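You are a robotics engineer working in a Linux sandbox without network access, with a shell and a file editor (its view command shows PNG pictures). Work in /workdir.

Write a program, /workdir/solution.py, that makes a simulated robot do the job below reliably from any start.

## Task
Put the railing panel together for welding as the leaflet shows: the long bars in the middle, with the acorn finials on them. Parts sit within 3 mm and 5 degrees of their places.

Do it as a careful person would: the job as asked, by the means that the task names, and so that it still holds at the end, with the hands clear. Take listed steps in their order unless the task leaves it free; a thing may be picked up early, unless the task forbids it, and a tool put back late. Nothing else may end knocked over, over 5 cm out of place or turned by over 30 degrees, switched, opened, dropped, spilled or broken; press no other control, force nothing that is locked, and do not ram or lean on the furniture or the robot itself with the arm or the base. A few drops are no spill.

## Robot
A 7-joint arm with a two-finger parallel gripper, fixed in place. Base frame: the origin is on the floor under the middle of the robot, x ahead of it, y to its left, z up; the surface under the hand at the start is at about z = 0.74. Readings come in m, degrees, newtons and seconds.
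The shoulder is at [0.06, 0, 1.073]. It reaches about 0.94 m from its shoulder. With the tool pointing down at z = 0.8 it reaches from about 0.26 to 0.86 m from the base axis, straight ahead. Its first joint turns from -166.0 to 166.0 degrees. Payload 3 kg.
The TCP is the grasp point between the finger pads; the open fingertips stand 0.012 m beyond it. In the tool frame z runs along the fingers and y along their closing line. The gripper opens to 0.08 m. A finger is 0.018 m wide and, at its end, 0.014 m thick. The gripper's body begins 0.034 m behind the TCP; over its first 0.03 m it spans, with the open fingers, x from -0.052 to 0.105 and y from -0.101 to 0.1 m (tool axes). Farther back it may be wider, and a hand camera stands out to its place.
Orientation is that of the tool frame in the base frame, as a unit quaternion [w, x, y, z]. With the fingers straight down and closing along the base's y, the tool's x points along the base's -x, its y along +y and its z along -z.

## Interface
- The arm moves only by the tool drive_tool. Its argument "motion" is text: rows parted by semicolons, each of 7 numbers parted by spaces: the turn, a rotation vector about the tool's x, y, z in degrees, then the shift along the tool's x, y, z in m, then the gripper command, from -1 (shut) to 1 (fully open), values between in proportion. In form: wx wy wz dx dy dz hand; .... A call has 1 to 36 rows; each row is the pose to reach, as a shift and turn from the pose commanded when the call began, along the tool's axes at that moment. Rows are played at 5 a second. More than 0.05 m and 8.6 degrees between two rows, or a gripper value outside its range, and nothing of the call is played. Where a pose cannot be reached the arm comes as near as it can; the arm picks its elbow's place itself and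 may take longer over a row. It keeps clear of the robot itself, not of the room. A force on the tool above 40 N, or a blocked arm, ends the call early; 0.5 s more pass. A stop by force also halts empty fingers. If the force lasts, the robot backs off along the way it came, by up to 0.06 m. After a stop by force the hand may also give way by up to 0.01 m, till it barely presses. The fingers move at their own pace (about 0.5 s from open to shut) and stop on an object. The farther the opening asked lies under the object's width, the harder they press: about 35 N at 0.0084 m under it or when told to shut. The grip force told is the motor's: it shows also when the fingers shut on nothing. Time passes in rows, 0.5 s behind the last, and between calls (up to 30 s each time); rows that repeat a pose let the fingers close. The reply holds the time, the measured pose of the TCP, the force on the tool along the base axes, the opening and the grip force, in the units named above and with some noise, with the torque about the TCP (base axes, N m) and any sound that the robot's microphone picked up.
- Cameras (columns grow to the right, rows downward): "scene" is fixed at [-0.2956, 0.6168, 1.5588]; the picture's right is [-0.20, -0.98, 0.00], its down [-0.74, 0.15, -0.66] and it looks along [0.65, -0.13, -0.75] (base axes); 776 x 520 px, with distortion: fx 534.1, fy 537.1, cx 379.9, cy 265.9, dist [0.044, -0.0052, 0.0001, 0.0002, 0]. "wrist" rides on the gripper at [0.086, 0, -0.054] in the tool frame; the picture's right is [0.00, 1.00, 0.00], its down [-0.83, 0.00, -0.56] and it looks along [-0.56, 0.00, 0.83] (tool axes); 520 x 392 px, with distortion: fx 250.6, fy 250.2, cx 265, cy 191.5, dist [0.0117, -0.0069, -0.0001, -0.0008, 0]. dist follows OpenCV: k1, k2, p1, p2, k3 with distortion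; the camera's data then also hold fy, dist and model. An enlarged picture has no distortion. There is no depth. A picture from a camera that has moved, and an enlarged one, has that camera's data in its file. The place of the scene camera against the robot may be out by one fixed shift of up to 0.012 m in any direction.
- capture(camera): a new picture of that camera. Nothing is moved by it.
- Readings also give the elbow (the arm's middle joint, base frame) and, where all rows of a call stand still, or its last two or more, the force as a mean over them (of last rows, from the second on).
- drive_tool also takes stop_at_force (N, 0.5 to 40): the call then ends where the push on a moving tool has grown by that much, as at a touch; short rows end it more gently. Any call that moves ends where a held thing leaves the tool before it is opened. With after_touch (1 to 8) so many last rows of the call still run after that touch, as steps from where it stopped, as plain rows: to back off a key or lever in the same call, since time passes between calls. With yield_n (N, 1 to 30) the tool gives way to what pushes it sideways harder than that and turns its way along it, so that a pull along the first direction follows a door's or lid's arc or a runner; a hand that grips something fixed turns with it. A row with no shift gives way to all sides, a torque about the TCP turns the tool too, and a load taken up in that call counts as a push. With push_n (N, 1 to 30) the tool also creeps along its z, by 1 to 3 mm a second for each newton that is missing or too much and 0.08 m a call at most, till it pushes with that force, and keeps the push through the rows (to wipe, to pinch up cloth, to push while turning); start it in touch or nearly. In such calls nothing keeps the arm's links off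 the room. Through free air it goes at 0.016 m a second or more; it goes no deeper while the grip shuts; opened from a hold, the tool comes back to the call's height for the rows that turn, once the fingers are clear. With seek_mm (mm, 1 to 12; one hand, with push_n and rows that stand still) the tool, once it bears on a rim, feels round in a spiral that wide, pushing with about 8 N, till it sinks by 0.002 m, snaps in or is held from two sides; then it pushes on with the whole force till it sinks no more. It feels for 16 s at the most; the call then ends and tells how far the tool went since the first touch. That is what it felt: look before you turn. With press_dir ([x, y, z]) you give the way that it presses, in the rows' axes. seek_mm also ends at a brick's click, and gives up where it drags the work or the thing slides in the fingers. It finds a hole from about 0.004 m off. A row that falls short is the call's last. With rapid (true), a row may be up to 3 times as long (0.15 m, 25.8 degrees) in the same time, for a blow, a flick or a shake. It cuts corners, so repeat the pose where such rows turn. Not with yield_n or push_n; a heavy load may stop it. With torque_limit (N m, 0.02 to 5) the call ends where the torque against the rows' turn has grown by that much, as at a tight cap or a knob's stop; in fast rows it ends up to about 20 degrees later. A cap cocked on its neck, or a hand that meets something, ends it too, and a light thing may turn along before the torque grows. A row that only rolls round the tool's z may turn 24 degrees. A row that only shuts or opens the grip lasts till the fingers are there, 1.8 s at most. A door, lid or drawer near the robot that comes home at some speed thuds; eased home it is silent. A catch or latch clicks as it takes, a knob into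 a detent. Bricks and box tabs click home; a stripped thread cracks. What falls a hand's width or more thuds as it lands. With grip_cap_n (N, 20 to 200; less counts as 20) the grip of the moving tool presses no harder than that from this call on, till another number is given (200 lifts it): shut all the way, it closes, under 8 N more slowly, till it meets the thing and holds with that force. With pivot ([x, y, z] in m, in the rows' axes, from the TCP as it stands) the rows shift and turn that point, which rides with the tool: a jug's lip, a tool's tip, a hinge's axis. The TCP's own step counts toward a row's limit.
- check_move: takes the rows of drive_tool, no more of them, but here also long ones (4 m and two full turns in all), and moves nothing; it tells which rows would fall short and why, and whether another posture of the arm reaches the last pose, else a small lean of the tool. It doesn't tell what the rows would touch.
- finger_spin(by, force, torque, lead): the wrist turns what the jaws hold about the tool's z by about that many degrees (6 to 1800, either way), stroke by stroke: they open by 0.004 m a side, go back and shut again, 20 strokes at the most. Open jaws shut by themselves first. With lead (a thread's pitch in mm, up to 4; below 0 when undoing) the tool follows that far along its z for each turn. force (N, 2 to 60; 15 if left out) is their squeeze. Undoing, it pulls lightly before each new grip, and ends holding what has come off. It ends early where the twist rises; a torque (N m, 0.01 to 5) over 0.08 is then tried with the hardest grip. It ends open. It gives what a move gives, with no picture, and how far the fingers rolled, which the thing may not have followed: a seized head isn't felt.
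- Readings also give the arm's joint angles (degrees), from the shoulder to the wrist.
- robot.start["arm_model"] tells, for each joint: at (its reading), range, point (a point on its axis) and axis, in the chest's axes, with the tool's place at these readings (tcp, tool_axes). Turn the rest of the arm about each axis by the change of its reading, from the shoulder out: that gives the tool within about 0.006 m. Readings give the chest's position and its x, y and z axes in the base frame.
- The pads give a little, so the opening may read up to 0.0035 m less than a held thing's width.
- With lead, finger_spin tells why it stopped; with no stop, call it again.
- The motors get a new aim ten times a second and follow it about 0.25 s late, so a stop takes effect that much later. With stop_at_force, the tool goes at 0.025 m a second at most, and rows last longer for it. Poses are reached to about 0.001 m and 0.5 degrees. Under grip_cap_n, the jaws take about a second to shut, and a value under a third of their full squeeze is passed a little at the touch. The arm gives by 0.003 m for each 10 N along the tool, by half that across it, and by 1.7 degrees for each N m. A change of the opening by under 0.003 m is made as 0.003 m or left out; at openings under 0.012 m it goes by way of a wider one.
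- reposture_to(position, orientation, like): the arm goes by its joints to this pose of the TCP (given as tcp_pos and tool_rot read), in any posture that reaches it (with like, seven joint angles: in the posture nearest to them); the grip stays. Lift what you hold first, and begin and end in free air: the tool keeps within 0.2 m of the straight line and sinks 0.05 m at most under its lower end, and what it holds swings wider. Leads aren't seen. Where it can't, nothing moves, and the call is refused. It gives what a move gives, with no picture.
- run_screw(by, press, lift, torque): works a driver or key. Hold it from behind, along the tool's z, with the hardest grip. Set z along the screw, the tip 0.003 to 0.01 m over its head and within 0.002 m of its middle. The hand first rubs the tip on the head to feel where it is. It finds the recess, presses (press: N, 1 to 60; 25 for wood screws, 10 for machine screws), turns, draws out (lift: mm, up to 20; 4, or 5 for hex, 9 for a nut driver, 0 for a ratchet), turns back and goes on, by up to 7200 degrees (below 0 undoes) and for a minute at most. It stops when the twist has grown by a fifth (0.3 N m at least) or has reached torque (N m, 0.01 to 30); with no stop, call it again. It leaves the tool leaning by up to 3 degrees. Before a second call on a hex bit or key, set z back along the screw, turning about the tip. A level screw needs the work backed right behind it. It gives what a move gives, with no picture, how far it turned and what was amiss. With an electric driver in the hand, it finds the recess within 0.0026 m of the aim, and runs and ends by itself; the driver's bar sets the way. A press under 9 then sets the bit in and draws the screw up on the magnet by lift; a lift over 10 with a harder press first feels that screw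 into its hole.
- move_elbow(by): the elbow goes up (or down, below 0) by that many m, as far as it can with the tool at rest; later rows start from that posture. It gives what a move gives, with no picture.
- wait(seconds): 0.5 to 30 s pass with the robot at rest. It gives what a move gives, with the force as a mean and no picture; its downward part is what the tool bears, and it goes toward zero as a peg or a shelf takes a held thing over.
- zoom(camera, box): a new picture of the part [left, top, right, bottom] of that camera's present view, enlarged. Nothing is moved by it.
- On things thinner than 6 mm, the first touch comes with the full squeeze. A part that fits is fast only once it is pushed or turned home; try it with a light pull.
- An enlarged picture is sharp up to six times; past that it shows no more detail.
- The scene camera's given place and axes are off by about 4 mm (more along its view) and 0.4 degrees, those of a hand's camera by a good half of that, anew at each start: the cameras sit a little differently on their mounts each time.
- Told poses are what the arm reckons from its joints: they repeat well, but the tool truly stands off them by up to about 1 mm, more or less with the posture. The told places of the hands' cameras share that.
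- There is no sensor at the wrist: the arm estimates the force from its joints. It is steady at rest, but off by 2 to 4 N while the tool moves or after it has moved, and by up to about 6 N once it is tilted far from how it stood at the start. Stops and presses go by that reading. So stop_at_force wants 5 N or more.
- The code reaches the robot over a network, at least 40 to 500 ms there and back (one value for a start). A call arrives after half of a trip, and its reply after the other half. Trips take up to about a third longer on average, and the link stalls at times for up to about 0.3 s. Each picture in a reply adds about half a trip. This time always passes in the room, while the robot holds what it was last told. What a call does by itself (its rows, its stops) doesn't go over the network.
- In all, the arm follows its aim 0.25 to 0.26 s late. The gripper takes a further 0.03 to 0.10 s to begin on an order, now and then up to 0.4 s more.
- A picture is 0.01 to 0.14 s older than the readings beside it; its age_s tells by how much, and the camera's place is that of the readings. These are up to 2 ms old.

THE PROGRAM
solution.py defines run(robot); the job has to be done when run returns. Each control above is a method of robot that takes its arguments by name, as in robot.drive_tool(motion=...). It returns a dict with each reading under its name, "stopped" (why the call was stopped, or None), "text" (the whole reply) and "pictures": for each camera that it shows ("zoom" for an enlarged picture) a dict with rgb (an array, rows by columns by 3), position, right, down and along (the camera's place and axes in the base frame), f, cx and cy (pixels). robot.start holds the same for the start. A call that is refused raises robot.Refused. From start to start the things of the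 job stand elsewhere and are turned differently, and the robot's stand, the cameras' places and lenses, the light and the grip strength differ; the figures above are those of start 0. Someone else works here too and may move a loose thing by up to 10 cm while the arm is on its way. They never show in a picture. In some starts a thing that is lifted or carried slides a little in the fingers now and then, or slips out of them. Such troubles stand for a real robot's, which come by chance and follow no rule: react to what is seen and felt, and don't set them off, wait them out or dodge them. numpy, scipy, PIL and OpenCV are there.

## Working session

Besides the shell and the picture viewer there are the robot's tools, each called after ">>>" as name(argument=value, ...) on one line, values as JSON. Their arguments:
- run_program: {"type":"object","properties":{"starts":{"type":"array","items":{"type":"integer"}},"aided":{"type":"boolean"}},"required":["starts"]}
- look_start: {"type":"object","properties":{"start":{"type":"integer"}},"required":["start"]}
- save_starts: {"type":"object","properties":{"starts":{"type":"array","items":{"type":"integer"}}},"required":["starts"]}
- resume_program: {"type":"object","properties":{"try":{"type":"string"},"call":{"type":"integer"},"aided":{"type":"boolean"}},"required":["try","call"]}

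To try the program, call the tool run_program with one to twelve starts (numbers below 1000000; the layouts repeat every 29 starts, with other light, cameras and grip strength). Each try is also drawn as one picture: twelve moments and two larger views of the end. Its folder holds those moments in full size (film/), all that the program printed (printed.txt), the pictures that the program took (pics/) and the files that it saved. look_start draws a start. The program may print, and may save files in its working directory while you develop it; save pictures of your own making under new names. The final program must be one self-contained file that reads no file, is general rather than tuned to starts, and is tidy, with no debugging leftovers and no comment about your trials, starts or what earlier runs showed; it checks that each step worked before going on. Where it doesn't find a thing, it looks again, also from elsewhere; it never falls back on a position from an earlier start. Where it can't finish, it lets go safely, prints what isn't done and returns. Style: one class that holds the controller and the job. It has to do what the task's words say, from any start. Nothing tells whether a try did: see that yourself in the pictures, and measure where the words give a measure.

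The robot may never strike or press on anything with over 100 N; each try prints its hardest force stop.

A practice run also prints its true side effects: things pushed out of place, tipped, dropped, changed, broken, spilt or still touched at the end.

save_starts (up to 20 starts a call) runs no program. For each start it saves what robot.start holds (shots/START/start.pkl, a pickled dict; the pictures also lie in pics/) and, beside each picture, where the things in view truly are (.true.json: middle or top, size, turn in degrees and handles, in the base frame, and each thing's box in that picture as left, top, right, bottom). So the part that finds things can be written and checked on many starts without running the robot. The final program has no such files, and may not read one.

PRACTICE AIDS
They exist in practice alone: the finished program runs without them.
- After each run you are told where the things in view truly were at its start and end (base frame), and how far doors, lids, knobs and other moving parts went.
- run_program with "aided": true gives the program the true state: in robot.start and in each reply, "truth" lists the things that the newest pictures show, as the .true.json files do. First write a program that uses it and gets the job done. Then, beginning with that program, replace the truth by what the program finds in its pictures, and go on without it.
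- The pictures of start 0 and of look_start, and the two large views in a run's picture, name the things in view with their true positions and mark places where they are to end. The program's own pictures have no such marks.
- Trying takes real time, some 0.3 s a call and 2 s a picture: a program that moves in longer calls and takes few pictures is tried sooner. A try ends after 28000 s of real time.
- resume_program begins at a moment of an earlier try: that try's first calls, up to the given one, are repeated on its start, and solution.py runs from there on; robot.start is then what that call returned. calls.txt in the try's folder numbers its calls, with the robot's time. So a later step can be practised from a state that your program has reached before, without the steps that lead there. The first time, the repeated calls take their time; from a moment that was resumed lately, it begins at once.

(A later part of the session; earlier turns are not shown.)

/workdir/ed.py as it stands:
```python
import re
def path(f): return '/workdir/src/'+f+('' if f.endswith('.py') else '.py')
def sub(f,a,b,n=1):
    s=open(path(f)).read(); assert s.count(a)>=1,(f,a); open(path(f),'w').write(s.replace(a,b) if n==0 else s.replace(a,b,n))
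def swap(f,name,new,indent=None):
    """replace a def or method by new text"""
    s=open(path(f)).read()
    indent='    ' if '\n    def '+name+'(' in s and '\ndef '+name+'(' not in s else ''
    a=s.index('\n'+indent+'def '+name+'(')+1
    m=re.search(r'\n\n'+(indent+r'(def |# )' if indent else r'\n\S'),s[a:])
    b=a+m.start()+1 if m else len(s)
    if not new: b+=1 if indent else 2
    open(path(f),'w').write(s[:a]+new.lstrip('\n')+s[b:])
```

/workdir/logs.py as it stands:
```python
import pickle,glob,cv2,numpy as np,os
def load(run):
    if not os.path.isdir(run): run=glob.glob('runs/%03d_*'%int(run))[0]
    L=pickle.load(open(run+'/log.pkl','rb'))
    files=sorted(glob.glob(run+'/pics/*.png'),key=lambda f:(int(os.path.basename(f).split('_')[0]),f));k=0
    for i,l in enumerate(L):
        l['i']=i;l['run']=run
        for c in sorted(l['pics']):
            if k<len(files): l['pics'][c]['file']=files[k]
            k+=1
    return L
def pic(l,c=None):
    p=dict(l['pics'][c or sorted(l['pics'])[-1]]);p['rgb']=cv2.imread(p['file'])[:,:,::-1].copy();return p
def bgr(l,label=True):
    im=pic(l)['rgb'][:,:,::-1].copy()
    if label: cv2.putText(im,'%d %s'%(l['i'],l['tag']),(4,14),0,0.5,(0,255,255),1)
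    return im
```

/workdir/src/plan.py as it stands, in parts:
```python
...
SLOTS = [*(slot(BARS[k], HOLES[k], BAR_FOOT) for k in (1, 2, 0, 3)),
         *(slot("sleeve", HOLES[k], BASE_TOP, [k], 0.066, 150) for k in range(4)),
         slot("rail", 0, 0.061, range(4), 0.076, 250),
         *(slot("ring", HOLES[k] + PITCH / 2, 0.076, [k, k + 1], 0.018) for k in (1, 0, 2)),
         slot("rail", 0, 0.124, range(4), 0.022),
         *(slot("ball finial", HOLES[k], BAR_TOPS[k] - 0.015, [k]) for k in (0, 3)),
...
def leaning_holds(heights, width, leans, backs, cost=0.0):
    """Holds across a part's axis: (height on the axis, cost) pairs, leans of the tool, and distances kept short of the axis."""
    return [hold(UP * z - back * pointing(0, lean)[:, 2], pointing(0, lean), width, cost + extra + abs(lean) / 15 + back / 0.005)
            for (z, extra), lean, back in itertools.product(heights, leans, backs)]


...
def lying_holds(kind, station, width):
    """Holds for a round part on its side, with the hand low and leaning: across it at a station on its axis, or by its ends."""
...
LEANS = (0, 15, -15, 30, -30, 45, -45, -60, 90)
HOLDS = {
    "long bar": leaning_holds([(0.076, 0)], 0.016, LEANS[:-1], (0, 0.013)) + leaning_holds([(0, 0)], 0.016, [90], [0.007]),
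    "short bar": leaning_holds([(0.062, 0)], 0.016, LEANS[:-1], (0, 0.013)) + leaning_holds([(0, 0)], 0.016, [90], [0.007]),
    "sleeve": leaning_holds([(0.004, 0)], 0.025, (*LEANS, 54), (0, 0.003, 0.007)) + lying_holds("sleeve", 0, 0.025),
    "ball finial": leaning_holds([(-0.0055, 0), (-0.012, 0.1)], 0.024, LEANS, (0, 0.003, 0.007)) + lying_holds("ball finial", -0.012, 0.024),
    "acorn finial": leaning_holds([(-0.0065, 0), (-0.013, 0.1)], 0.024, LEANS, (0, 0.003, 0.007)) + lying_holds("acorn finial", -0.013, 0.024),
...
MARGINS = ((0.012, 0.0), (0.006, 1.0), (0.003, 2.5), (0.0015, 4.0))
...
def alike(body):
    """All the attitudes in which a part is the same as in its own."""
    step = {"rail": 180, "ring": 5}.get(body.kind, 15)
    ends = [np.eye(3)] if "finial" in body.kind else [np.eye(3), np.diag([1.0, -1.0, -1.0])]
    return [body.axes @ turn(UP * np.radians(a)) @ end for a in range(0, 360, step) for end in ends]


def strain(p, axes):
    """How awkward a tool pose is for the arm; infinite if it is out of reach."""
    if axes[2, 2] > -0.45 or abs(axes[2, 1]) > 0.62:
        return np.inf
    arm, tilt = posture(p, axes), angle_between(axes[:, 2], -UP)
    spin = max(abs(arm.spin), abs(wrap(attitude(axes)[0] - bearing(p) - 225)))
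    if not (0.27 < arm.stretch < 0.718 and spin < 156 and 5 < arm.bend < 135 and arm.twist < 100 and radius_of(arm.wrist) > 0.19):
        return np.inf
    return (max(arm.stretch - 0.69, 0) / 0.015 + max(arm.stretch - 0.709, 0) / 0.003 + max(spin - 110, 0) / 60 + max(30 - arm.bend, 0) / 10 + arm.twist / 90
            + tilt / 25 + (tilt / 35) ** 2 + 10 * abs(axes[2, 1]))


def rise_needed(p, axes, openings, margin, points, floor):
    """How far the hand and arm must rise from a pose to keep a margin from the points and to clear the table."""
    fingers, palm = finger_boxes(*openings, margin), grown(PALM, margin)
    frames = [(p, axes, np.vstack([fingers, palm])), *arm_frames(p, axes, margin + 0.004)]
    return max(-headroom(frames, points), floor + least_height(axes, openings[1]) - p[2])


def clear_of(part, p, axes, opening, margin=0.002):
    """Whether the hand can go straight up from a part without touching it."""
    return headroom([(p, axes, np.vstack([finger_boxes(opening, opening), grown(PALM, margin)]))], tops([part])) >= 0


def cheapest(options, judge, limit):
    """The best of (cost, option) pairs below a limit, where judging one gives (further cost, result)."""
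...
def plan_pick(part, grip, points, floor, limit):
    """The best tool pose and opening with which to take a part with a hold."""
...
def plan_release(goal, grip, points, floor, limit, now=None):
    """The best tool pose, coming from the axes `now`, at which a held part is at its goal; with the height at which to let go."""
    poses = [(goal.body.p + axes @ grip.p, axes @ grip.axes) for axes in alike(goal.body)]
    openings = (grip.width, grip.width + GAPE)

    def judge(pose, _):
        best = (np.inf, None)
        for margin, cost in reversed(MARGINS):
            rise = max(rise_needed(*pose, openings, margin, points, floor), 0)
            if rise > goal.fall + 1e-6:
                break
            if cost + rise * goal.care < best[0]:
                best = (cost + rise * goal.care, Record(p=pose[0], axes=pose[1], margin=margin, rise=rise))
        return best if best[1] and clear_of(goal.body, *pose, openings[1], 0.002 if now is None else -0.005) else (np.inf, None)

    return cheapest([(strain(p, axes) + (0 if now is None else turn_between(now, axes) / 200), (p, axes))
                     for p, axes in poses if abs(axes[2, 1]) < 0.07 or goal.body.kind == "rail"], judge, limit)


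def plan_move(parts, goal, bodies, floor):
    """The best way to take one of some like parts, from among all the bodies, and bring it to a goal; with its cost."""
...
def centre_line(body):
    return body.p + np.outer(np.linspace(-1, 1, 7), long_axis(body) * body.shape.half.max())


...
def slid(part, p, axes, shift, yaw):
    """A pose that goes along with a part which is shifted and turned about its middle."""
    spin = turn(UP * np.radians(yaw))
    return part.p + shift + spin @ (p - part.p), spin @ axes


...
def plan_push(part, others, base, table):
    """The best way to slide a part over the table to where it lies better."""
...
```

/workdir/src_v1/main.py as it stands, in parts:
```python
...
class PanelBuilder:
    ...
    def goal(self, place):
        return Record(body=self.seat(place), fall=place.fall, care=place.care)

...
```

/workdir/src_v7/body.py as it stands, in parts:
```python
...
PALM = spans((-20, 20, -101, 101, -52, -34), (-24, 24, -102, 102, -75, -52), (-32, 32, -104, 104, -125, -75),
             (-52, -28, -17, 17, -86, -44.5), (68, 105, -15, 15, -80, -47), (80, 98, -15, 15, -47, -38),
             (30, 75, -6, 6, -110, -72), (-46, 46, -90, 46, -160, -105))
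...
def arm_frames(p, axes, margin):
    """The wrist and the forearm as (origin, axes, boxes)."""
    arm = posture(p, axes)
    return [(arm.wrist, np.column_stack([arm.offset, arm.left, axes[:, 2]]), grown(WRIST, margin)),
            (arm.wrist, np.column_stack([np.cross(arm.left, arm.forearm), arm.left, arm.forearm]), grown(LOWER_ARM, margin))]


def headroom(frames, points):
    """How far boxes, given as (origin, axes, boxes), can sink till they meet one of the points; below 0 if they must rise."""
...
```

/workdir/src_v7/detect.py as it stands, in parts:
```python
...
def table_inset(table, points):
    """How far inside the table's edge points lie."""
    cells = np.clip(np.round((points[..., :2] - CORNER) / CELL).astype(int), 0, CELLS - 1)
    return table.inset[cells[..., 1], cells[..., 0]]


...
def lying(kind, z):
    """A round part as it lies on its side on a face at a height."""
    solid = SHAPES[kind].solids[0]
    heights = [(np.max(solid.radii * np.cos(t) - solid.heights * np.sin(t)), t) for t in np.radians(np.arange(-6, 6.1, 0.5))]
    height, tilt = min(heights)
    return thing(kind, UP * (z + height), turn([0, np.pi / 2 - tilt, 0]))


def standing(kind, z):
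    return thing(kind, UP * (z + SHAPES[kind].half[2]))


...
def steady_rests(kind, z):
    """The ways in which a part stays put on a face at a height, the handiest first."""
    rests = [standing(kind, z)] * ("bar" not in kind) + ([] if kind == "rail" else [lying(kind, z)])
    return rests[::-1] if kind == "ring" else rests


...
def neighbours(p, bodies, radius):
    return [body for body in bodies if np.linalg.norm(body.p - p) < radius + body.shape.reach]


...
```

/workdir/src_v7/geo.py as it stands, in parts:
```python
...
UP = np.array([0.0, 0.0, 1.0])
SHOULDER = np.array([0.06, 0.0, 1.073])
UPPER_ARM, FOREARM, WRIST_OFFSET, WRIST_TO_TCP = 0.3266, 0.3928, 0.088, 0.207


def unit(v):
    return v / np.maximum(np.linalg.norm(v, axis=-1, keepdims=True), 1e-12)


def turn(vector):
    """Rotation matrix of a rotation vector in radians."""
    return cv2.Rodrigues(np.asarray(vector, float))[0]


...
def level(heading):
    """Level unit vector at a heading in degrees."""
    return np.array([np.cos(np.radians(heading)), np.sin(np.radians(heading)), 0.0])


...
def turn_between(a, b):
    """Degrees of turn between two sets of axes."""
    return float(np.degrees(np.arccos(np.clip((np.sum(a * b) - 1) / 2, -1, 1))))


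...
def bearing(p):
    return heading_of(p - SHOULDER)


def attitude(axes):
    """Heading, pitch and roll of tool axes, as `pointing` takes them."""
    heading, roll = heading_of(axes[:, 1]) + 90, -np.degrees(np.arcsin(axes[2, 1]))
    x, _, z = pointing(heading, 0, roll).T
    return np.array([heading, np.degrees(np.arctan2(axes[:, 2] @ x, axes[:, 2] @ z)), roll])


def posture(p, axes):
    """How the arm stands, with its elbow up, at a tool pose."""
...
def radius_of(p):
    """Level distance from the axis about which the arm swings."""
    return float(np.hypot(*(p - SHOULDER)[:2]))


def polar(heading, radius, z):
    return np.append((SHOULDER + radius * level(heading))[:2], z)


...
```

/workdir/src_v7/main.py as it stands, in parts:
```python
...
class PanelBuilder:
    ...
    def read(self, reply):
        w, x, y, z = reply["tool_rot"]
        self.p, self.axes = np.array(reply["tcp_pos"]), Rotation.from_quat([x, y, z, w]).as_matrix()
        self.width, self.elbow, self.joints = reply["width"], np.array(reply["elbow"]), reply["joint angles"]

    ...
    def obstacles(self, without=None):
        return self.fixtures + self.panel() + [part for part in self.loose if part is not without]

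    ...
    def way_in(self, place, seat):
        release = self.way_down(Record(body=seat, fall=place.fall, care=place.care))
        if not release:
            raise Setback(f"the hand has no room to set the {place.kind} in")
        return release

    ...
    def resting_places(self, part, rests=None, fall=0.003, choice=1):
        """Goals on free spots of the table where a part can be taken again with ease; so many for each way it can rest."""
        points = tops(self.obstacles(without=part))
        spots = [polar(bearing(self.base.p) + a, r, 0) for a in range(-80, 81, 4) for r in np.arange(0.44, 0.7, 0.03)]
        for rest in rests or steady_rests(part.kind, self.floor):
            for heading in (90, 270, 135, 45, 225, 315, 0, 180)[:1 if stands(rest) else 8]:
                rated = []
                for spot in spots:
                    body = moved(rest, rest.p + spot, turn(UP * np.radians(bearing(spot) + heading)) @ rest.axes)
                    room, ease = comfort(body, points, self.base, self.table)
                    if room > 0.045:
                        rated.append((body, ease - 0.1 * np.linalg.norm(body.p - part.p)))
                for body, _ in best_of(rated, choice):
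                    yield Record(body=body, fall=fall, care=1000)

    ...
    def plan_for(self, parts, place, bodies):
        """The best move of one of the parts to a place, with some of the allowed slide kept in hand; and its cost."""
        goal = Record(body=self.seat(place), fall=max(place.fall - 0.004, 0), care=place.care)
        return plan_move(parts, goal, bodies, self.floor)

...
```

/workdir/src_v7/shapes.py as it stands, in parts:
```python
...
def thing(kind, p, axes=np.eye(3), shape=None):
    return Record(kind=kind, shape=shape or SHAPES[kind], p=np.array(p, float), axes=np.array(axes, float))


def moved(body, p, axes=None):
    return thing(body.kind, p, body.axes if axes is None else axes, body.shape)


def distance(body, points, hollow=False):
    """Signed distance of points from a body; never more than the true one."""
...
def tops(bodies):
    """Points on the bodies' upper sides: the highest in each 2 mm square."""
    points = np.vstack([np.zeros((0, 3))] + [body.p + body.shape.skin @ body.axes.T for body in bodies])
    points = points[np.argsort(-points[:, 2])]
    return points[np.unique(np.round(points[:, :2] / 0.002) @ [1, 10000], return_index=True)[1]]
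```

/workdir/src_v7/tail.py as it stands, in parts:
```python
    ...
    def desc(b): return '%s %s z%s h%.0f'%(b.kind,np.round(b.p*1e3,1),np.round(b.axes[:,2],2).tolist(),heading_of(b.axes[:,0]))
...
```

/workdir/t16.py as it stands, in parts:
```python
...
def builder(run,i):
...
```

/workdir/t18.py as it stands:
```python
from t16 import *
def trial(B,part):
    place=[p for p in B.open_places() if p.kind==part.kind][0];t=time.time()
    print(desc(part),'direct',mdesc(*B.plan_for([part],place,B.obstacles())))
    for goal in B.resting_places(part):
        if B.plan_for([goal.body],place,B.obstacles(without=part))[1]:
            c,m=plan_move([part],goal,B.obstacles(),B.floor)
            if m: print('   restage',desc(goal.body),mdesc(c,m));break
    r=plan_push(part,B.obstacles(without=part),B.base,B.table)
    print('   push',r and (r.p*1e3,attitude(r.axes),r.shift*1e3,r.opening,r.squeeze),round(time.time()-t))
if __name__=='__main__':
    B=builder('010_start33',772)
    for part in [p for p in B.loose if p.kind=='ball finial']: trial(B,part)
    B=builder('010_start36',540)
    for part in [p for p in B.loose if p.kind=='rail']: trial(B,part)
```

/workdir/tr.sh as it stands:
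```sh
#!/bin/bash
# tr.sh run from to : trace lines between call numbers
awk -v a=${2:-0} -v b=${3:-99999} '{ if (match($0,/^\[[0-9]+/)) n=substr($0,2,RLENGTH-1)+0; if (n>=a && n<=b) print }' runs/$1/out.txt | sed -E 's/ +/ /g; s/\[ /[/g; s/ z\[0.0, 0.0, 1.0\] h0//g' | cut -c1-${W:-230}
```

```bash
cd /workdir && cat > t62.py <<'E'
exec(open('vt.py').read())
import sys
def pickable(kind):
    out=[]
    for g in HOLDS[kind]:
        best=np.inf
        rests=[standing(kind,.74)] if kind!='ring' else [lying(kind,.74)]
        for rest in rests:
            for h in (0,45,90,135) if kind in('ring','rail') else (0,):
                part=moved(rest,rest.p+polar(0,.58,0)+UP*(.03 if 'bar' in kind else 0),turn(UP*np.radians(h))@rest.axes)
                best=min(best,plan_pick(part,g,np.zeros((0,3)),.74,4.9 if kind in('ring','rail') and 0 else 30)[0])
        if best<np.inf: out.append((g.cost+best,g))
    return out
if __name__=='__main__':
  slots=[int(a) for a in sys.argv[1].split(',')];rs=[float(a) for a in sys.argv[2].split(',')]
  G={k:pickable(k) for k in {SLOTS[i].kind for i in slots}}
  rels=range(0,180,10)
  print(' '*22,*['%4d'%a for a in rels])
  for i in slots:
    s=SLOTS[i]
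    for r in rs:
      row=[]
      for rel in rels:
        base=thing('base',polar(0,r,.74),turn(UP*np.radians(rel)))
        seat=lambda s:thing(s.kind,base.p+base.axes@s.centre,base.axes@s.axes)
        pts=tops([base,*map(seat,SLOTS[:i])]);goal=Record(body=seat(s),fall=max(s.fall-.004,0),care=s.care)
        c,m=cheapest(G[s.kind],lambda g,lim:plan_release(goal,g,pts,.74,lim),60)
        row.append('%4.0f'%c if m else '   X')
      print('%2d %-13s r%.2f'%(i,s.kind,r),*row,flush=True)
E
(time python t62.py 4,5,6,7 0.40,0.46,0.55,0.62,0.66,0.70 > o1.txt) 2>&1 | grep real & (time python t62.py 0,1,2,3,8,9,10,11,12,13,14,15,16 0.40,0.55,0.66,0.70 > o2.txt) 2>&1 | grep real; wait; cat o1.txt o2.txt
```

```text
real	1m5.575s
real	1m33.957s
                          0   10   20   30   40   50   60   70   80   90  100  110  120  130  140  150  160  170
 4 sleeve        r0.40   18   17   18   17   17   17   17   16   17   16   17   17   17   17   17   16   16   17
 4 sleeve        r0.46   18   17   18   17   17   17   17   16   17   16   17   17   17   17   17   16   16   17
 4 sleeve        r0.55   18   17   18   17   17   17   17   16   17   16   17   17   17   17   17   17   17   17
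 4 sleeve        r0.62   18   17   18   17   17   17   17   16   17   17   17   17   18   18   18   18   18   18
 4 sleeve        r0.66   18   17   18   17   17   17   17   17   17   17   18   18   18   18   18   18   18   18
 4 sleeve        r0.70   18   17   18   17   17   17   17   17   18   17   18   18   18   18   18   19   18   21
 5 sleeve        r0.40   22   22   22   22   22   21   21   21   21   21   21   21   21   22   22   22   22   22
 5 sleeve        r0.46   22   22   22   22   22   21   21   21   21   21   21   21   21   22   22   22   22   22
 5 sleeve        r0.55   22   22   22   22   22   21   21   21   21   21   21   21   21   22   22   22   22   22
 5 sleeve        r0.62   22   22   22   22   22   22   21   22   22   23   24   24   23   22   22   22   22   22
 5 sleeve        r0.66   22   22   22   22   22   22   26    X    X    X    X    X    X    X   27   22   22   22
 5 sleeve        r0.70   22   22   22   22   22   23    X    X    X    X   25    X    X    X    X    X   23   22
 6 sleeve        r0.40   22   22   22   22   22   22   21   21   21   21   21   21   21   22   22   22   22   22
 6 sleeve        r0.46   22   22   22   22   22   22   21   21   21   21   21   21   21   22   22   22   22   22
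 6 sleeve        r0.55   22   22   22   22   22   22   21   21   21   21   21   21   21   22   22   22   22   22
 6 sleeve        r0.62   22   22   22   22   22   22   23   24   24   24   22   22   21   22   22   22   22   22
 6 sleeve        r0.66   22   22   22   22   22   22    X    X    X    X    X    X   26   22   22   22   22   22
 6 sleeve        r0.70   22   22   22   22   22   22   23   24   25    X    X    X    X    X   26   22   22   22
 7 sleeve        r0.40   16   17   16   17   17   17   17   16   16   17   16   17   17   17   17   17   18   18
 7 sleeve        r0.46   16   17   16   17   17   17   17   16   16   17   16   17   17   17   17   17   18   17
 7 sleeve        r0.55   17   17   17   17   17   17   17   16   16   17   16   17   17   17   17   17   17   17
 7 sleeve        r0.62   18   17   18   18   18   18   17   17   17   17   17   17   17   17   17   17   17   17
 7 sleeve        r0.66   18   18   18   18   18   18   18   17   18   17   17   17   17   17   17   17   17   17
 7 sleeve        r0.70    X   21   18   18   18   18   18   17   18   17   17   17   17   17   17   17   17   17
                          0   10   20   30   40   50   60   70   80   90  100  110  120  130  140  150  160  170
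 0 long bar      r0.40    0    0    0    0    0    0    0    0    0    0    0    0    0    0    0    0    0    0
 0 long bar      r0.55    0    0    0    0    0    0    0    0    0    0    0    0    0    0    0    0    0    0
 0 long bar      r0.66    0    0    0    0    0    0    0    0    0    0    0    0    0    0    0    0    0    0
 0 long bar      r0.70    0    0    0    0    0    0    0    0    0    0    0    0    0    0    0    0    0    0
 1 long bar      r0.40    0    0    0    0    0    0    0    0    0    0    0    0    0    0    0    0    0    0
 1 long bar      r0.55    0    0    0    0    0    0    0    0    0    0    0    0    0    0    0    0    0    0
 1 long bar      r0.66    0    0    0    0    0    0    0    0    0    0    0    0    0    0    0    0    0    0
 1 long bar      r0.70    0    0    0    0    0    0    0    0    0    0    0    0    0    0    0    0    0    0
 2 short bar     r0.40    5    3    3    3    4    3    0    0    0    0    0    0    0    0    0    0    0    0
 2 short bar     r0.55    0    0    0    0    0    0    0    0    0    0    0    0    0    0    0    0    0    0
 2 short bar     r0.66    0    0    0    0    0    0    0    0    0    0    0    0    0    0    0    0    0    0
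 2 short bar     r0.70    0    0    0    0    0    0    0    0    0    0    0    0    0    0    0    1    1    2
 3 short bar     r0.40    0    0    0    0    0    0    0    0    0    0    0    0    0    3    3    3    3    3
 3 short bar     r0.55    0    0    0    0    0    0    0    0    0    0    0    0    0    0    0    0    0    0
 3 short bar     r0.66    0    0    0    0    0    0    0    0    0    0    0    0    0    0    0    0    0    0
 3 short bar     r0.70    2    2    1    1    0    0    0    0    0    0    0    0    0    0    0    0    0    0
 8 rail          r0.40   22   22   22   22   22   22   22   22   22   22   22   22   22   22   22   22   22   22
 8 rail          r0.55   21   21   21   21   21   21   21   21   21   21   21   21   21   21   21   21   21   21
 8 rail          r0.66   21   21   21   21   21   21   21   21   21   21   21   21   21   21   21   21   21   21
 8 rail          r0.70   21   21   21   21   21   21   21   21   21   21   21   21   21   21   21   21   21   21
 9 ring          r0.40   15   15   15   16   16   16   16   15   15   15   15   15   15   14   14   14   15   15
 9 ring          r0.55   15   15   15   15   15   15   15   15   14   15   14   14   14   14   14   14   15   15
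 9 ring          r0.66   14   14   14   14   14   14   14   14   14   14   14   14   14   14   14   14   14   14
 9 ring          r0.70   14   14   14   14   14   14   14   14   14   14   14   14   14   14   14   14   14   14
10 ring          r0.40    X   21   14   13   13   12   10    8    7    7    7    7    7    7    6    6    6    6
10 ring          r0.55    9   10   13   13   12   11   11    7    7    7    7    7    7    7    6    6    6    6
10 ring          r0.66    8    9   12   12   12   11   11    7    7    7    7    7    7    6    6    6    6    6
10 ring          r0.70    8    8   12   12   11   11   11    7    7    7    7    7    7    7    7    9    9   10
11 ring          r0.40    6    6    6    6    7    7    7    7    7    7    7    7    8    8   12    9    9   21
11 ring          r0.55    6    6    6    6    7    7    7    7    7    7    7    7    7    7    8    8    9    9
11 ring          r0.66    6    6    6    6    6    7    7    7    7    7    7    7    7    7    7    7    8    8
11 ring          r0.70   10   10    9    9    7    7    7    7    7    7    7    7    7    7    7    7    7    8
12 rail          r0.40    6    6    6    6    6    6    6    6    6    6    6    6    6    6    6    6    6    6
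12 rail          r0.55    6    6    6    6    6    6    6    6    6    6    6    6    6    6    6    6    6    6
12 rail          r0.66    6    6    6    6    6    6    6    6    6    6    6    6    6    6    6    6    6    6
12 rail          r0.70    6    6    6    6    6    6    6    6    6    6    6    6    6    6    6    6    6    6
13 ball finial   r0.40    4    3    3    3    3    3    0    0    0    0    0    0    0    0    0    0    0    0
13 ball finial   r0.55    0    0    0    0    0    0    0    0    0    0    0    0    0    0    0    0    0    0
13 ball finial   r0.66    0    0    0    0    0    0    0    0    0    0    0    0    0    0    0    0    0    0
13 ball finial   r0.70    0    0    0    0    0    0    0    0    0    0    0    0    0    0    1    1    2    2
14 ball finial   r0.40    0    0    0    0    0    0    0    0    0    0    0    0    0    3    3    3    3    3
14 ball finial   r0.55    0    0    0    0    0    0    0    0    0    0    0    0    0    0    0    0    0    0
14 ball finial   r0.66    0    0    0    0    0    0    0    0    0    0    0    0    0    0    0    0    0    0
14 ball finial   r0.70    3    2    2    1    1    0    0    0    0    0    0    0    0    0    0    0    0    0
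15 acorn finial  r0.40    0    0    0    0    0    0    0    0    0    0    0    0    0    0    0    0    0    0
15 acorn finial  r0.55    0    0    0    0    0    0    0    0    0    0    0    0    0    0    0    0    0    0
15 acorn finial  r0.66    0    0    0    0    0    0    0    0    0    0    0    0    0    0    0    0    0    0
15 acorn finial  r0.70    0    0    0    0    0    0    0    0    0    0    0    0    0    0    0    0    0    0
16 acorn finial  r0.40    0    0    0    0    0    0    0    0    0    0    0    0    0    0    0    0    0    0
16 acorn finial  r0.55    0    0    0    0    0    0    0    0    0    0    0    0    0    0    0    0    0    0
16 acorn finial  r0.66    0    0    0    0    0    0    0    0    0    0    0    0    0    0    0    0    0    0
16 acorn finial  r0.70    0    0    0    0    0    0    0    0    0    0    0    0    0    0    0    0    0    0
```

```bash
cd /workdir && python - <<'E'
from ed import *
sub('plan','''    return cheapest([(strain(p, axes) + (0 if now is None else turn_between(now, axes) / 200), (p, axes))
                     for p, axes in poses if abs(axes[2, 1]) < 0.07 or goal.body.kind == "rail"], judge, limit)''',
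'''    return cheapest([(strain(p, axes) + (0 if now is None else turn_between(now, axes) / 200), (p, axes))
                     for p, axes in poses if abs(axes[2, 1]) < 0.07 or goal.body.kind == "rail"], judge, limit)''')
sub('plan','''        best = (np.inf, None)
        for margin, cost in reversed(MARGINS):''','''        best = (np.inf, None)
        if posture(pose[0] + goal.lift * UP, pose[1]).stretch > LONGEST_STRETCH:
            return best
        for margin, cost in reversed(MARGINS):''')
sub('plan','0.27 < arm.stretch < 0.718','0.27 < arm.stretch < LONGEST_STRETCH')
sub('geo','0.3266, 0.3928, 0.088, 0.207\n','0.3266, 0.3928, 0.088, 0.207\nLONGEST_STRETCH = 0.718\n')
sub('plan','''    "sleeve": leaning_holds([(0.004, 0)], 0.025, (*LEANS, 54), (0, 0.003, 0.007)) + lying_holds("sleeve", 0, 0.025),''',
'''    "sleeve": leaning_holds([(0.004, 0)], 0.025, (*LEANS, 54), (0, 0.003, 0.007)) + lying_holds("sleeve", 0, 0.025)
              + leaning_holds([(0.001, 3)], 0.025, [40], [0.008]) + leaning_holds([(-0.003, 4)], 0.025, [35], [0.012]),''')
sub('main','Record(body=seat, fall=place.fall, care=place.care)','Record(body=seat, fall=place.fall, care=place.care, lift=place.entry + 0.02)')
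sub('main','Record(body=body, fall=fall, care=1000)','Record(body=body, fall=fall, care=1000, lift=0.05)')
sub('main','fall=max(place.fall - 0.004, 0), care=place.care)','fall=max(place.fall - 0.004, 0), care=place.care, lift=place.entry + 0.02)')
E
sed -i 's/care=s.care)/care=s.care,lift=s.entry+.02)/' t62.py t20.py
python t62.py 5 0.55,0.60,0.62,0.64,0.66,0.68,0.70 > o1.txt & python t62.py 6,7 0.62,0.64,0.66,0.68,0.70 > o2.txt; wait; cat o1.txt o2.txt
```

```text
                          0   10   20   30   40   50   60   70   80   90  100  110  120  130  140  150  160  170
 5 sleeve        r0.55   22   22   22   22   22   21   21   21   21   21   21   21   21   22   22   22   22   22
 5 sleeve        r0.60   22   22   22   22   22   22   21   21   21   21   22   22   21   22   22   22   22   22
 5 sleeve        r0.62   22   22   22   22   22   22   21   22   22   23   24   24   23   22   22   22   22   22
 5 sleeve        r0.64   22   22   22   22   22   22   22   24   25    X   27    X   25   24   22   22   22   22
 5 sleeve        r0.66   22   22   22   22   22   22   24   27   27    X   27    X    X    X   25   22   22   22
 5 sleeve        r0.68   22   22   22   22   22   23   26   26    X    X    X    X    X    X    X   26   22   22
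 5 sleeve        r0.70   22   22   22   22   22   23   26   26    X    X   25    X    X    X    X    X   23   22
                          0   10   20   30   40   50   60   70   80   90  100  110  120  130  140  150  160  170
 6 sleeve        r0.62   22   22   22   22   22   22   23   24   24   24   22   22   21   22   22   22   22   22
 6 sleeve        r0.64   22   22   22   22   22   22   25   26   27    X   25   24   22   22   22   22   22   22
 6 sleeve        r0.66   22   22   22   22   22   22   25   26   27    X   28   27   24   22   22   22   22   22
 6 sleeve        r0.68   22   22   22   22   22   22   23   26    X    X    X   27    X   25   22   22   22   22
 6 sleeve        r0.70   22   22   22   22   22   22   23   24   25    X    X   27    X    X   25   22   22   22
 7 sleeve        r0.62   18   17   18   18   18   18   17   17   17   17   17   17   17   17   17   17   17   17
 7 sleeve        r0.64   18   18   18   18   18   18   18   17   17   17   17   17   17   17   17   17   17   17
 7 sleeve        r0.66   18   18   18   18   18   18   18   17   18   17   17   17   17   17   17   17   17   17
 7 sleeve        r0.68   22   18   18   18   18   18   18   17   18   17   17   17   17   17   17   17   17   17
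 7 sleeve        r0.70    X   21   18   18   18   18   18   17   18   17   17   17   17   17   17   17   17   17
```

```bash
cd /workdir && cat > t63.py <<'E'
from t62 import *
r,rel,i=float(sys.argv[1]),float(sys.argv[2]),5;s=SLOTS[i]
base=thing('base',polar(0,r,.74),turn(UP*np.radians(rel)))
seat=lambda s:thing(s.kind,base.p+base.axes@s.centre,base.axes@s.axes)
pts=tops([base,*map(seat,SLOTS[:i])]);body=seat(s)
G=pickable('sleeve')
for g in HOLDS['sleeve']:
    lean=attitude(g.axes)[1]
    if not 25<lean<61: continue
    for h in (rel+90,rel-90):
        ax=turn(UP*np.radians(h));p,a=body.p+ax@g.p,ax@g.axes
        arm=posture(p,a)
        print((g.p*1e3).round(1),round(lean),any(g is x[1] for x in G),attitude(a).round(),'st %.3f %.3f bend %.0f tw %.0f spin %.0f'%(arm.stretch,posture(p+UP*.172,a).stretch,arm.bend,arm.twist,arm.spin),'rise',[round(1e3*rise_needed(p,a,(.025,.041),m,pts,.74)) for m in (.0015,.003)],clear_of(body,p,a,.041))
E
python t63.py 0.64 90
```

```text
[0. 0. 4.] 30 False [180.  30.  -0.] st 0.670 0.678 bend 84 tw 1 spin 43 rise [101, 103] True
[0. 0. 4.] 30 False [ 0. 30. -0.] st 0.616 0.464 bend 14 tw 175 spin 49 rise [101, 103] True
[-1.5  0.   6.6] 30 True [180.  30.  -0.] st 0.672 0.680 bend 84 tw 1 spin 43 rise [98, 100] True
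[-1.5  0.   6.6] 30 True [ 0. 30. -0.] st 0.614 0.462 bend 14 tw 175 spin 49 rise [98, 100] True
[-3.5  0.  10.1] 30 True [180.  30.  -0.] st 0.673 0.682 bend 85 tw 1 spin 43 rise [93, 95] True
[-3.5  0.  10.1] 30 True [ 0. 30. -0.] st 0.612 0.460 bend 14 tw 175 spin 49 rise [93, 95] True
[0. 0. 4.] 45 False [180.  45.  -0.] st 0.728 0.732 bend 117 tw 2 spin 43 rise [96, 98] True
[0. 0. 4.] 45 False [ 0. 45. -0.] st 0.561 0.565 bend 9 tw 169 spin 50 rise [96, 98] True
[-2.1  0.   6.1] 45 True [180.  45.  -0.] st 0.730 0.734 bend 117 tw 2 spin 43 rise [48, 93] True
[-2.1  0.   6.1] 45 True [ 0. 45. -0.] st 0.558 0.564 bend 9 tw 169 spin 50 rise [48, 93] True
[-4.9  0.   8.9] 45 True [180.  45.  -0.] st 0.733 0.737 bend 118 tw 2 spin 43 rise [48, 50] True
[-4.9  0.   8.9] 45 True [ 0. 45. -0.] st 0.555 0.561 bend 9 tw 169 spin 50 rise [48, 50] True
[0. 0. 4.] 54 False [180.  54.  -0.] st 0.761 0.761 bend 125 tw 2 spin 42 rise [55, 57] True
[0. 0. 4.] 54 False [ 0. 54. -0.] st 0.532 0.532 bend 23 tw 174 spin 49 rise [55, 57] True
[-2.4  0.   5.8] 54 False [180.  54.  -0.] st 0.764 0.764 bend 125 tw 2 spin 42 rise [53, 55] True
[-2.4  0.   5.8] 54 False [ 0. 54. -0.] st 0.529 0.530 bend 23 tw 174 spin 49 rise [53, 55] True
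[-5.7  0.   8.1] 54 True [180.  54.  -0.] st 0.767 0.767 bend 126 tw 2 spin 42 rise [51, 53] True
[-5.7  0.   8.1] 54 True [ 0. 54. -0.] st 0.526 0.527 bend 24 tw 174 spin 49 rise [51, 53] True
[-2.5 -0.8  0. ] 45 False [225.  45. -90.] st 0.872 0.850 bend 155 tw 4 spin -49 rise [175, 185] False
[-2.5 -0.8  0. ] 45 False [ 45.  45. -90.] st 0.474 0.432 bend 80 tw 176 spin -44 rise [175, 185] False
[-5.1  0.   7.1] 40 True [180.  40.  -0.] st 0.714 0.720 bend 107 tw 2 spin 43 rise [43, 92] True
[-5.1  0.   7.1] 40 True [ 0. 40. -0.] st 0.573 0.578 bend 4 tw 116 spin 28 rise [43, 92] True
[-6.9 -0.   6.8] 35 True [180.  35.  -0.] st 0.697 0.704 bend 95 tw 1 spin 43 rise [92, 94] True
[-6.9 -0.   6.8] 35 True [ 0. 35. -0.] st 0.590 0.533 bend 6 tw 163 spin 46 rise [92, 94] True
```

```bash
cd /workdir && python - <<'E'
from ed import *
sub('plan','leaning_holds([(0.001, 3)], 0.025, [40], [0.008]) + leaning_holds([(-0.003, 4)], 0.025, [35], [0.012]),','leaning_holds([(0.0, 3)], 0.025, [40], [0.01]) + leaning_holds([(-0.006, 4)], 0.025, [35], [0.015]),')
E
python t62.py 5 0.62,0.64,0.66,0.68 > o1.txt & python t62.py 6 0.64,0.66,0.68 > o2.txt; wait; cat o1.txt o2.txt
cat > t64.py <<'E'
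from t18 import *
B=builder('021_start19',525)
part=[p for p in B.loose if p.kind=='acorn finial'][0];pts=tops(B.obstacles(without=part));print(radius_of(part.p))
for g in HOLDS[part.kind]:
    lean=attitude(g.axes)[1]
    if not 25<lean<61: continue
    best=min(((posture(part.p+a@g.p,a@g.axes).stretch,k) for k,a in enumerate(alike(part))));a=alike(part)[best[1]];p,ax=part.p+a@g.p,a@g.axes;arm=posture(p,ax)
    print((g.p*1e3).round(1),round(lean),attitude(ax).round(),'bear %.0f st %.4f bend %.0f tw %.0f spin %.0f'%(bearing(p),arm.stretch,arm.bend,arm.twist,arm.spin),strain(p,ax),rise_needed(p,ax,(.04,.04),.003,pts,B.floor),clear_of(part,p,ax,.04))
E
python t64.py
```

```text
                          0   10   20   30   40   50   60   70   80   90  100  110  120  130  140  150  160  170
 5 sleeve        r0.62   22   22   22   22   22   22   21   22   22   23   23   23   23   22   22   22   22   22
 5 sleeve        r0.64   22   22   22   22   22   22   22   24   24   26   26   26   25   24   22   22   22   22
 5 sleeve        r0.66   22   22   22   22   22   22   24   26   27    X   27    X    X   26   24   22   22   22
 5 sleeve        r0.68   22   22   22   22   22   23   25   26    X    X    X    X    X    X   29   25   22   22
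                          0   10   20   30   40   50   60   70   80   90  100  110  120  130  140  150  160  170
 6 sleeve        r0.64   22   22   22   22   22   22   25   26   26   26   24   24   22   22   22   22   22   22
 6 sleeve        r0.66   22   22   22   22   22   22   25   26   26    X   27   26   24   22   22   22   22   22
 6 sleeve        r0.68   22   22   22   22   22   22   23   25    X    X    X   26   26   24   22   22   22   22
0.8896976991312714
[-0.  -0.  -6.5] 30 [60. 30. -0.] bear 58 st 0.7325 bend 34 tw 2 spin -139 inf 0.09442082326469074 True
[-1.5 -0.  -3.9] 30 [60. 30. -0.] bear 58 st 0.7304 bend 34 tw 2 spin -139 inf 0.09095672164955305 True
[-3.5 -0.  -0.4] 30 [60. 30. -0.] bear 58 st 0.7276 bend 34 tw 2 spin -139 inf 0.08633791949603603 True
[-0.  -0.  -6.5] 45 [60. 45. -0.] bear 58 st 0.7193 bend 13 tw 6 spin -143 inf 0.09291910069084908 True
[-2.1 -0.  -4.4] 45 [60. 45. -0.] bear 58 st 0.7167 bend 10 tw 7 spin -145 10.495039960808482 0.08867646000372983 True
[-4.9 -0.  -1.6] 45 [60. 45. -0.] bear 58 st 0.7134 bend 8 tw 7 spin -148 9.431320074883542 0.08301960575423742 True
[ -0.  -0. -13.] 30 [60. 30. -0.] bear 58 st 0.7341 bend 33 tw 2 spin -139 inf 0.1009208232646908 False
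[ -1.5  -0.  -10.4] 30 [60. 30. -0.] bear 58 st 0.7320 bend 33 tw 2 spin -139 inf 0.097456721649553 True
[-3.5 -0.  -6.9] 30 [60. 30. -0.] bear 58 st 0.7292 bend 34 tw 2 spin -139 inf 0.092837919496036 True
[ -0.  -0. -13.] 45 [60. 45. -0.] bear 58 st 0.7214 bend 14 tw 6 spin -143 inf 0.09941910069084914 True
[ -2.1  -0.  -10.9] 45 [60. 45. -0.] bear 58 st 0.7187 bend 12 tw 7 spin -144 inf 0.0951764600037299 True
[-4.9 -0.  -8.1] 45 [60. 45. -0.] bear 58 st 0.7154 bend 8 tw 8 spin -147 10.118915688045263 0.08951960575423737 True
[-4.4 -1.5  0.2] 25 [120.  25. -87.] bear 58 st 0.7143 bend 33 tw 175 spin -48 inf 0.07927716550558639 False
[-4.7 -1.6  0.2] 40 [120.  40. -87.] bear 58 st 0.7139 bend 36 tw 156 spin -25 inf 0.08018084030485895 False
[-4.3 -1.4  0.2] 50 [105.  50. -87.] bear 58 st 0.7143 bend 35 tw 166 spin -31 inf 0.08089042437138694 False
[-7.3 -2.4  0.4] 55 [105.  55. -87.] bear 58 st 0.7118 bend 38 tw 157 spin -25 inf 0.0810959151006111 False
```

```bash
cd /workdir && cat >> t64.py <<'E'
g=HOLDS[part.kind][[k for k,g in enumerate(HOLDS[part.kind]) if round(attitude(g.axes)[1])==45][2]]
a=turn(UP*np.radians(60));p,ax=part.p+a@g.p,a@g.axes
for o in B.obstacles(without=part):
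    r=rise_needed(p,ax,(.04,.04),.003,tops([o]),B.floor)
    if r>0: print(desc(o),r,[headroom([f],tops([o])) for f in [(p,ax,PALM),*arm_frames(p,ax,0)]])
E
python t64.py | tail -3; W=170 ./tr.sh 021_start19 440 560 | head -50; ls runs/021_start19/film
```

```text
[-4.3 -1.4  0.2] 50 [105.  50. -87.] bear 58 st 0.7143 bend 35 tw 166 spin -31 inf 0.08089042437138694 False
[-7.3 -2.4  0.4] 55 [105.  55. -87.] bear 58 st 0.7118 bend 38 tw 157 spin -25 inf 0.0810959151006111 False
leaflet [698.6 479.7 739.8] z[0.35, 0.29, 0.89] h-50 0.08301960575423742 [np.float64(-0.06788354415916178), inf, inf]
[445 944s] feel True [-0.4 -0.2 0.1] [0.0, 0.0, -0.2]
[447 947s] gripped 0.0298 [0.68, 0.68, 0.67, 0.67]
[449 953s] load [-1.1 -0.1 -0. ] [-0.1 -0.1 0.1] True 0.78
[449 953s] base [-0.4 0.5 0.2] 0.01 tips [1.2 0.2 0. ] [0.87, 0.83, 0.69, 0.81, 0.97]
[451 957s] load [0.4 -0.1 0.3] [-0.1 0. -0. ] True 0.76
[451 957s] release [153.8 0.1 0.2] 0.003 0.0076
[453 962s] feel True [-0.4 0.4 -0. ] [-0.9, 0.5, -1.9]
[454 962s] load [-0.6 -0.1 0.2] [0.1 0.3 0. ] True 0.86
[461 975s] misfit rail 0.27 [0.87, 0.87] [-0.6 -0.6 0. ] [0. 0. 0.]
[461 975s] ===== ball finial -0.099
[461 975s] pick ball finial [426.9 582.1 763.3] att [0. 0. -0.] grip [-0. -0. -5.5] rel [153.7 0. -0. ] 0.012 0
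[467 989s] feel True [0.1 0. 0.3] [-1.0, 0.0, -0.2]
[469 992s] gripped 0.0235 [0.83, 0.83, 0.86, 0.86]
[473 998s] load [-0.8 0. 1. ] [0.3 -0.2 0. ] True 0.8
[473 998s] base [0.4 -0.4 -0.3] 0.00 tips [-1.1 0.2 0. ] [0.83, 0.74]
[473 998s] release [-11.3 0.2 -0.3] 0.012 0
[475 1003s] feel True [0.3 0.2 2.2] [-2.4, -0.4, 4.7]
[482 1016s] misfit ball finial 0.23 [0.79, 0.78] [-0.2 -0.4 0.6] [-0. -0. 0.]
[482 1016s] ===== ball finial 0.099
[482 1016s] pick ball finial [635.6 459.4 763.3] att [210. 0. -0.] grip [-0. -0. -5.5] rel [168.7 0. -0. ] 0.012 0
[488 1028s] feel True [-0.6 -0.1 0.3] [-0.8, -0.4, 0.0]
[490 1030s] gripped 0.0233 [0.81, 0.8, 0.84, 0.85]
[495 1037s] load [-1.3 -0.3 1.2] [0.3 -0. -0. ] True 0.79
[495 1037s] base [0.1 0.1 0.2] 0.05 tips [0.9 0.6 0. ] [0.92, 0.75]
[495 1037s] release [198.8 0. -0.3] 0.012 0
[497 1044s] feel False [0.7 0.4 1.6] [-1.3, 0.2, 0.3]
[504 1054s] misfit ball finial 0.33 [0.77, 0.78] [0.5 -0.8 0.4] [0.1 0. -0. ]
[504 1054s] ===== acorn finial -0.033
[504 1054s] pick acorn finial [608.2 408.6 764.3] att [0. 0. -0.] grip [-0. -0. -6.5] rel [153.8 0. -0. ] 0.012 0
[510 1068s] feel True [0.7 -0.1 -0.1] [-1.4, -1.4, 0.2]
[512 1070s] gripped 0.0234 [0.84, 0.84, 0.84, 0.82]
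[516 1076s] load [-1.2 0.1 0. ] [-0. 0.4 0. ] True 0.77
[516 1076s] base [0. 0. 0.] 0.05 tips [-1.2 -0.1 0. ] [0.73, 0.76]
[516 1076s] release [3.8 -0.4 0. ] 0.012 0
[518 1080s] feel True [0.3 -0.1 2.2] [-2.7, -0.5, 2.9]
[525 1094s] misfit acorn finial 0.41 [0.85, 0.86] [-0.2 -0.5 1.1] [0.2 -0.2 -0. ]
[525 1094s] ===== acorn finial 0.033
[525 1094s] push acorn finial [536.3 751.4 764.3]
[525 1094s] plan None
Setback: the hand cannot get at the acorn finial.
[540 1142s] survey cpu 122 missing {} ['leaflet', 'tray', 'rack'] base [465.7 284.5 739.7] z[0.0, 0.0, 1.0] h154
 acorn 536 751
[540 1142s] ===== acorn finial 0.033
[540 1142s] push acorn finial [536.3 751.4 764.3]
[540 1142s] plan None
Setback: the hand cannot get at the acorn finial.
[558 1204s] study [536.3 751.4 764.3] ['acorn finial [536.3 751.3 764.3]'] [0.84]
[558 1204s] survey cpu 142 missing {} ['leaflet', 'tray', 'rack'] base [465.6 284.8 739.8] z[0.0, 0.0, 1.0] h154
 acorn 536 751
[558 1204s] ===== acorn finial 0.033
00_0s.png
01_49s.png
02_103s.png
03_179s.png
04_255s.png
05_355s.png
06_500s.png
07_694s.png
08_904s.png
09_1118s.png
10_1335s.png
11_1519s.png
```

View /workdir/shots/19/pics/000_scene.png

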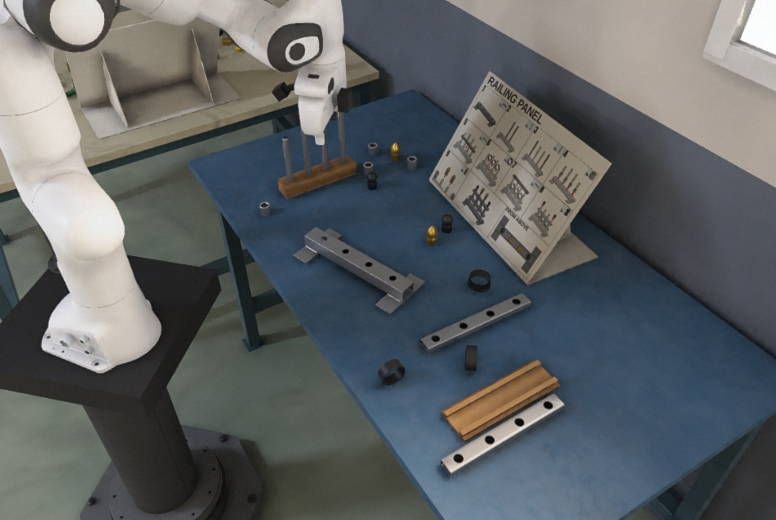

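```bash
cd /workdir && ls runs | grep -E "^0(11|16|19|21)" | xargs; cat > t65.py <<'E'
from t22 import *
import sys,pickle,os
def first(run):
    f=f'cache/{run}.pkl'
    if not os.path.exists(f):
        T=open(f'runs/{run}/out.txt').read().split('\n')
        call=int([l for l in T if '===== ' in l][0].split()[0][1:])
        B=builder(run,call);os.makedirs('cache',exist_ok=True)
        pickle.dump((B.floor,B.table,[(b.kind,b.p,b.axes) for b in [B.base]+B.fixtures],[(b.kind,b.p,b.axes) for b in B.loose]),open(f,'wb'))
    floor,table,fx,lo=pickle.load(open(f,'rb'))
    B=object.__new__(PanelBuilder);B.floor,B.table=floor,table;B.base,*B.fixtures=[thing(*t) for t in fx];B.loose=[thing(*t) for t in lo];B.placed=[];B.load=None;B.setbacks=0
    return B
def simulate(B,part,place,log):
    for n in range(5):
        if B.plan_for([part],place,B.obstacles())[1]: log.append('direct');return True
        oth=B.obstacles(without=part)
        if any(plan_pick(part,g,tops(neighbours(part.p,oth,.4)),B.floor,60)[1] for g in HOLDS[part.kind]):
            for goal in B.resting_places(part):
                if B.plan_for([goal.body],place,oth)[1] and plan_move([part],goal,B.obstacles(),B.floor)[1]: log.append('restage');return True
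        gone=[o for o in neighbours(part.p,B.loose,.06) if o.kind!=part.kind and any(plan_move([o],g,B.obstacles(),B.floor)[1] for g in B.resting_places(o))]
        if gone: B.loose=[o for o in B.loose if o is not gone[0]];log.append('clear '+gone[0].kind);continue
        r=plan_push(part,oth,B.base,B.table)
        if not r: log.append('NO PUSH');return False
        sh=r.shift-unit(r.shift)*r.run_up
        part.p,part.axes=slid(part,part.p,part.axes,sh,r.yaw)
        log.append(('hook' if r.dip else 'drag' if not r.run_up else 'shove')+'%.0f/y%.0f/p%.0f'%(np.linalg.norm(sh)*1e3,r.yaw,attitude(r.axes)[1]))
    return False
def setup(run,k,part=None):
    B=first(run);part=B.loose[k]
    step=max(i for i,s in enumerate(SLOTS) if s.kind==part.kind);B.placed=SLOTS[:step]
    later={s.kind for s in SLOTS[step+1:]}-{part.kind}
    B.loose=[o for o in B.loose if o.kind in later]
    return B,part,SLOTS[step]
def near(B,part): return min((distance(o,part.p+part.shape.skin[::4]@part.axes.T).min(),o.kind) for o in B.obstacles(without=part))
RUNS=sorted(r for r in os.listdir('runs') if r[:3] in('011','016','019','021'))
if __name__=='__main__':
  rng=np.random.default_rng(int(sys.argv[1]));t0=time.time();mode=sys.argv[3]
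  while time.time()-t0<float(sys.argv[2]):
    run=RUNS[rng.integers(len(RUNS))];B=first(run);k=int(rng.integers(len(B.loose)))
    if 'bar' in B.loose[k].kind: continue
    B,part,place=setup(run,k)
    d=rng.uniform(.05,.1)*level(rng.uniform(0,360));h=rng.uniform(0,360) if part.kind!='rail' else rng.normal(0,15)
    if mode=='fall':
        if part.kind=='rail': continue
        rest=steady_rests(part.kind,B.floor)[int(rng.random()<.7)];t=rng.choice([0,1,rng.random()]);q=part.p*t+B.seat(place).p*(1-t)
        part=moved(rest,rest.p+np.append(q[:2],0)+rng.uniform(0,.12)*level(rng.uniform(0,360)),turn(UP*np.radians(h))@rest.axes)
    else: part=moved(part,part.p+d,turn(UP*np.radians(h))@part.axes)
    nr=near(B,part)
    if table_inset(B.table,centre_line(part)).min()<.02 or nr[0]<(.008 if mode=='move' else 0.0005): continue
    B.loose.append(part);log=[];t=time.time();rec=(run,k,part.p.round(4).tolist(),part.axes.round(4).tolist())
    d0='%s r%.0f z%.1f near %.0f %s'%(part.kind,radius_of(part.p)*1e3,part.axes[2,2],nr[0]*1e3,nr[1])
    ok=simulate(B,part,place,log);print(run,'OK  ' if ok else 'FAIL',d0,log,'%.0fs'%(time.time()-t),'' if ok else '|%r'%(rec,),flush=True)
E
python -c "
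from t65 import *
for r in RUNS: first(r)"
python t65.py 1 400 move > o1.txt & python t65.py 2 400 fall > o2.txt; wait; for f in o1.txt o2.txt; do echo $f $(grep -c OK $f) $(grep -c FAIL $f) $(grep -c "\['direct'\]" $f) $(grep -c "\['restage'\]" $f); grep FAIL $f | cut -d'|' -f1; done
```

```text
011_start37 011_start38 011_start39 011_start40 011_start42 011_start43 016_start88 016_start91 016_start94 016_start96 016_start98 016_start99 019_start100 019_start25 019_start26 019_start27 019_start28 019_start89 019_start92 019_start95 021_start15 021_start16 021_start17 021_start18 021_start19 021_start55
o1.txt 552 15 543 7
021_start16 FAIL sleeve r899 z1.0 near 107 rack ['NO PUSH'] 2s 
021_start18 FAIL ring r439 z0.0 near 25 base ['NO PUSH'] 20s 
019_start95 FAIL ball finial r891 z1.0 near 122 rack ['NO PUSH'] 2s 
011_start38 FAIL ring r912 z0.0 near 93 tray ['NO PUSH'] 2s 
016_start88 FAIL ball finial r930 z1.0 near 182 rack ['NO PUSH'] 2s 
021_start16 FAIL sleeve r899 z1.0 near 165 rack ['NO PUSH'] 1s 
016_start99 FAIL sleeve r475 z1.0 near 10 base ['NO PUSH'] 5s 
019_start89 FAIL ring r934 z0.0 near 127 tray ['NO PUSH'] 2s 
019_start95 FAIL ring r919 z0.0 near 27 leaflet ['NO PUSH'] 2s 
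016_start96 FAIL ring r919 z0.0 near 112 tray ['NO PUSH'] 2s 
019_start95 FAIL rail r740 z1.0 near 18 leaflet ['hook60/y0/p20', 'NO PUSH'] 3s 
019_start95 FAIL ball finial r914 z1.0 near 150 rack ['NO PUSH'] 2s 
021_start19 FAIL acorn finial r918 z1.0 near 151 leaflet ['NO PUSH'] 2s 
021_start19 FAIL acorn finial r914 z1.0 near 171 leaflet ['NO PUSH'] 2s 
016_start88 FAIL ball finial r907 z1.0 near 167 rack ['NO PUSH'] 2s 
o2.txt 150 7 98 51
021_start16 FAIL sleeve r510 z0.0 near 3 base ['NO PUSH'] 5s 
019_start26 FAIL sleeve r693 z0.0 near 9 base ['NO PUSH'] 4s 
021_start18 FAIL ring r569 z1.0 near 25 base ['NO PUSH'] 3s 
021_start18 FAIL ring r674 z1.0 near 56 ball finial ['NO PUSH'] 11s 
019_start28 FAIL ball finial r496 z0.1 near 15 base ['NO PUSH'] 5s 
019_start28 FAIL sleeve r397 z0.0 near 9 base ['NO PUSH'] 4s 
011_start37 FAIL sleeve r737 z0.0 near 25 rack ['shove80/y0/p0', 'NO PUSH'] 23s 
```

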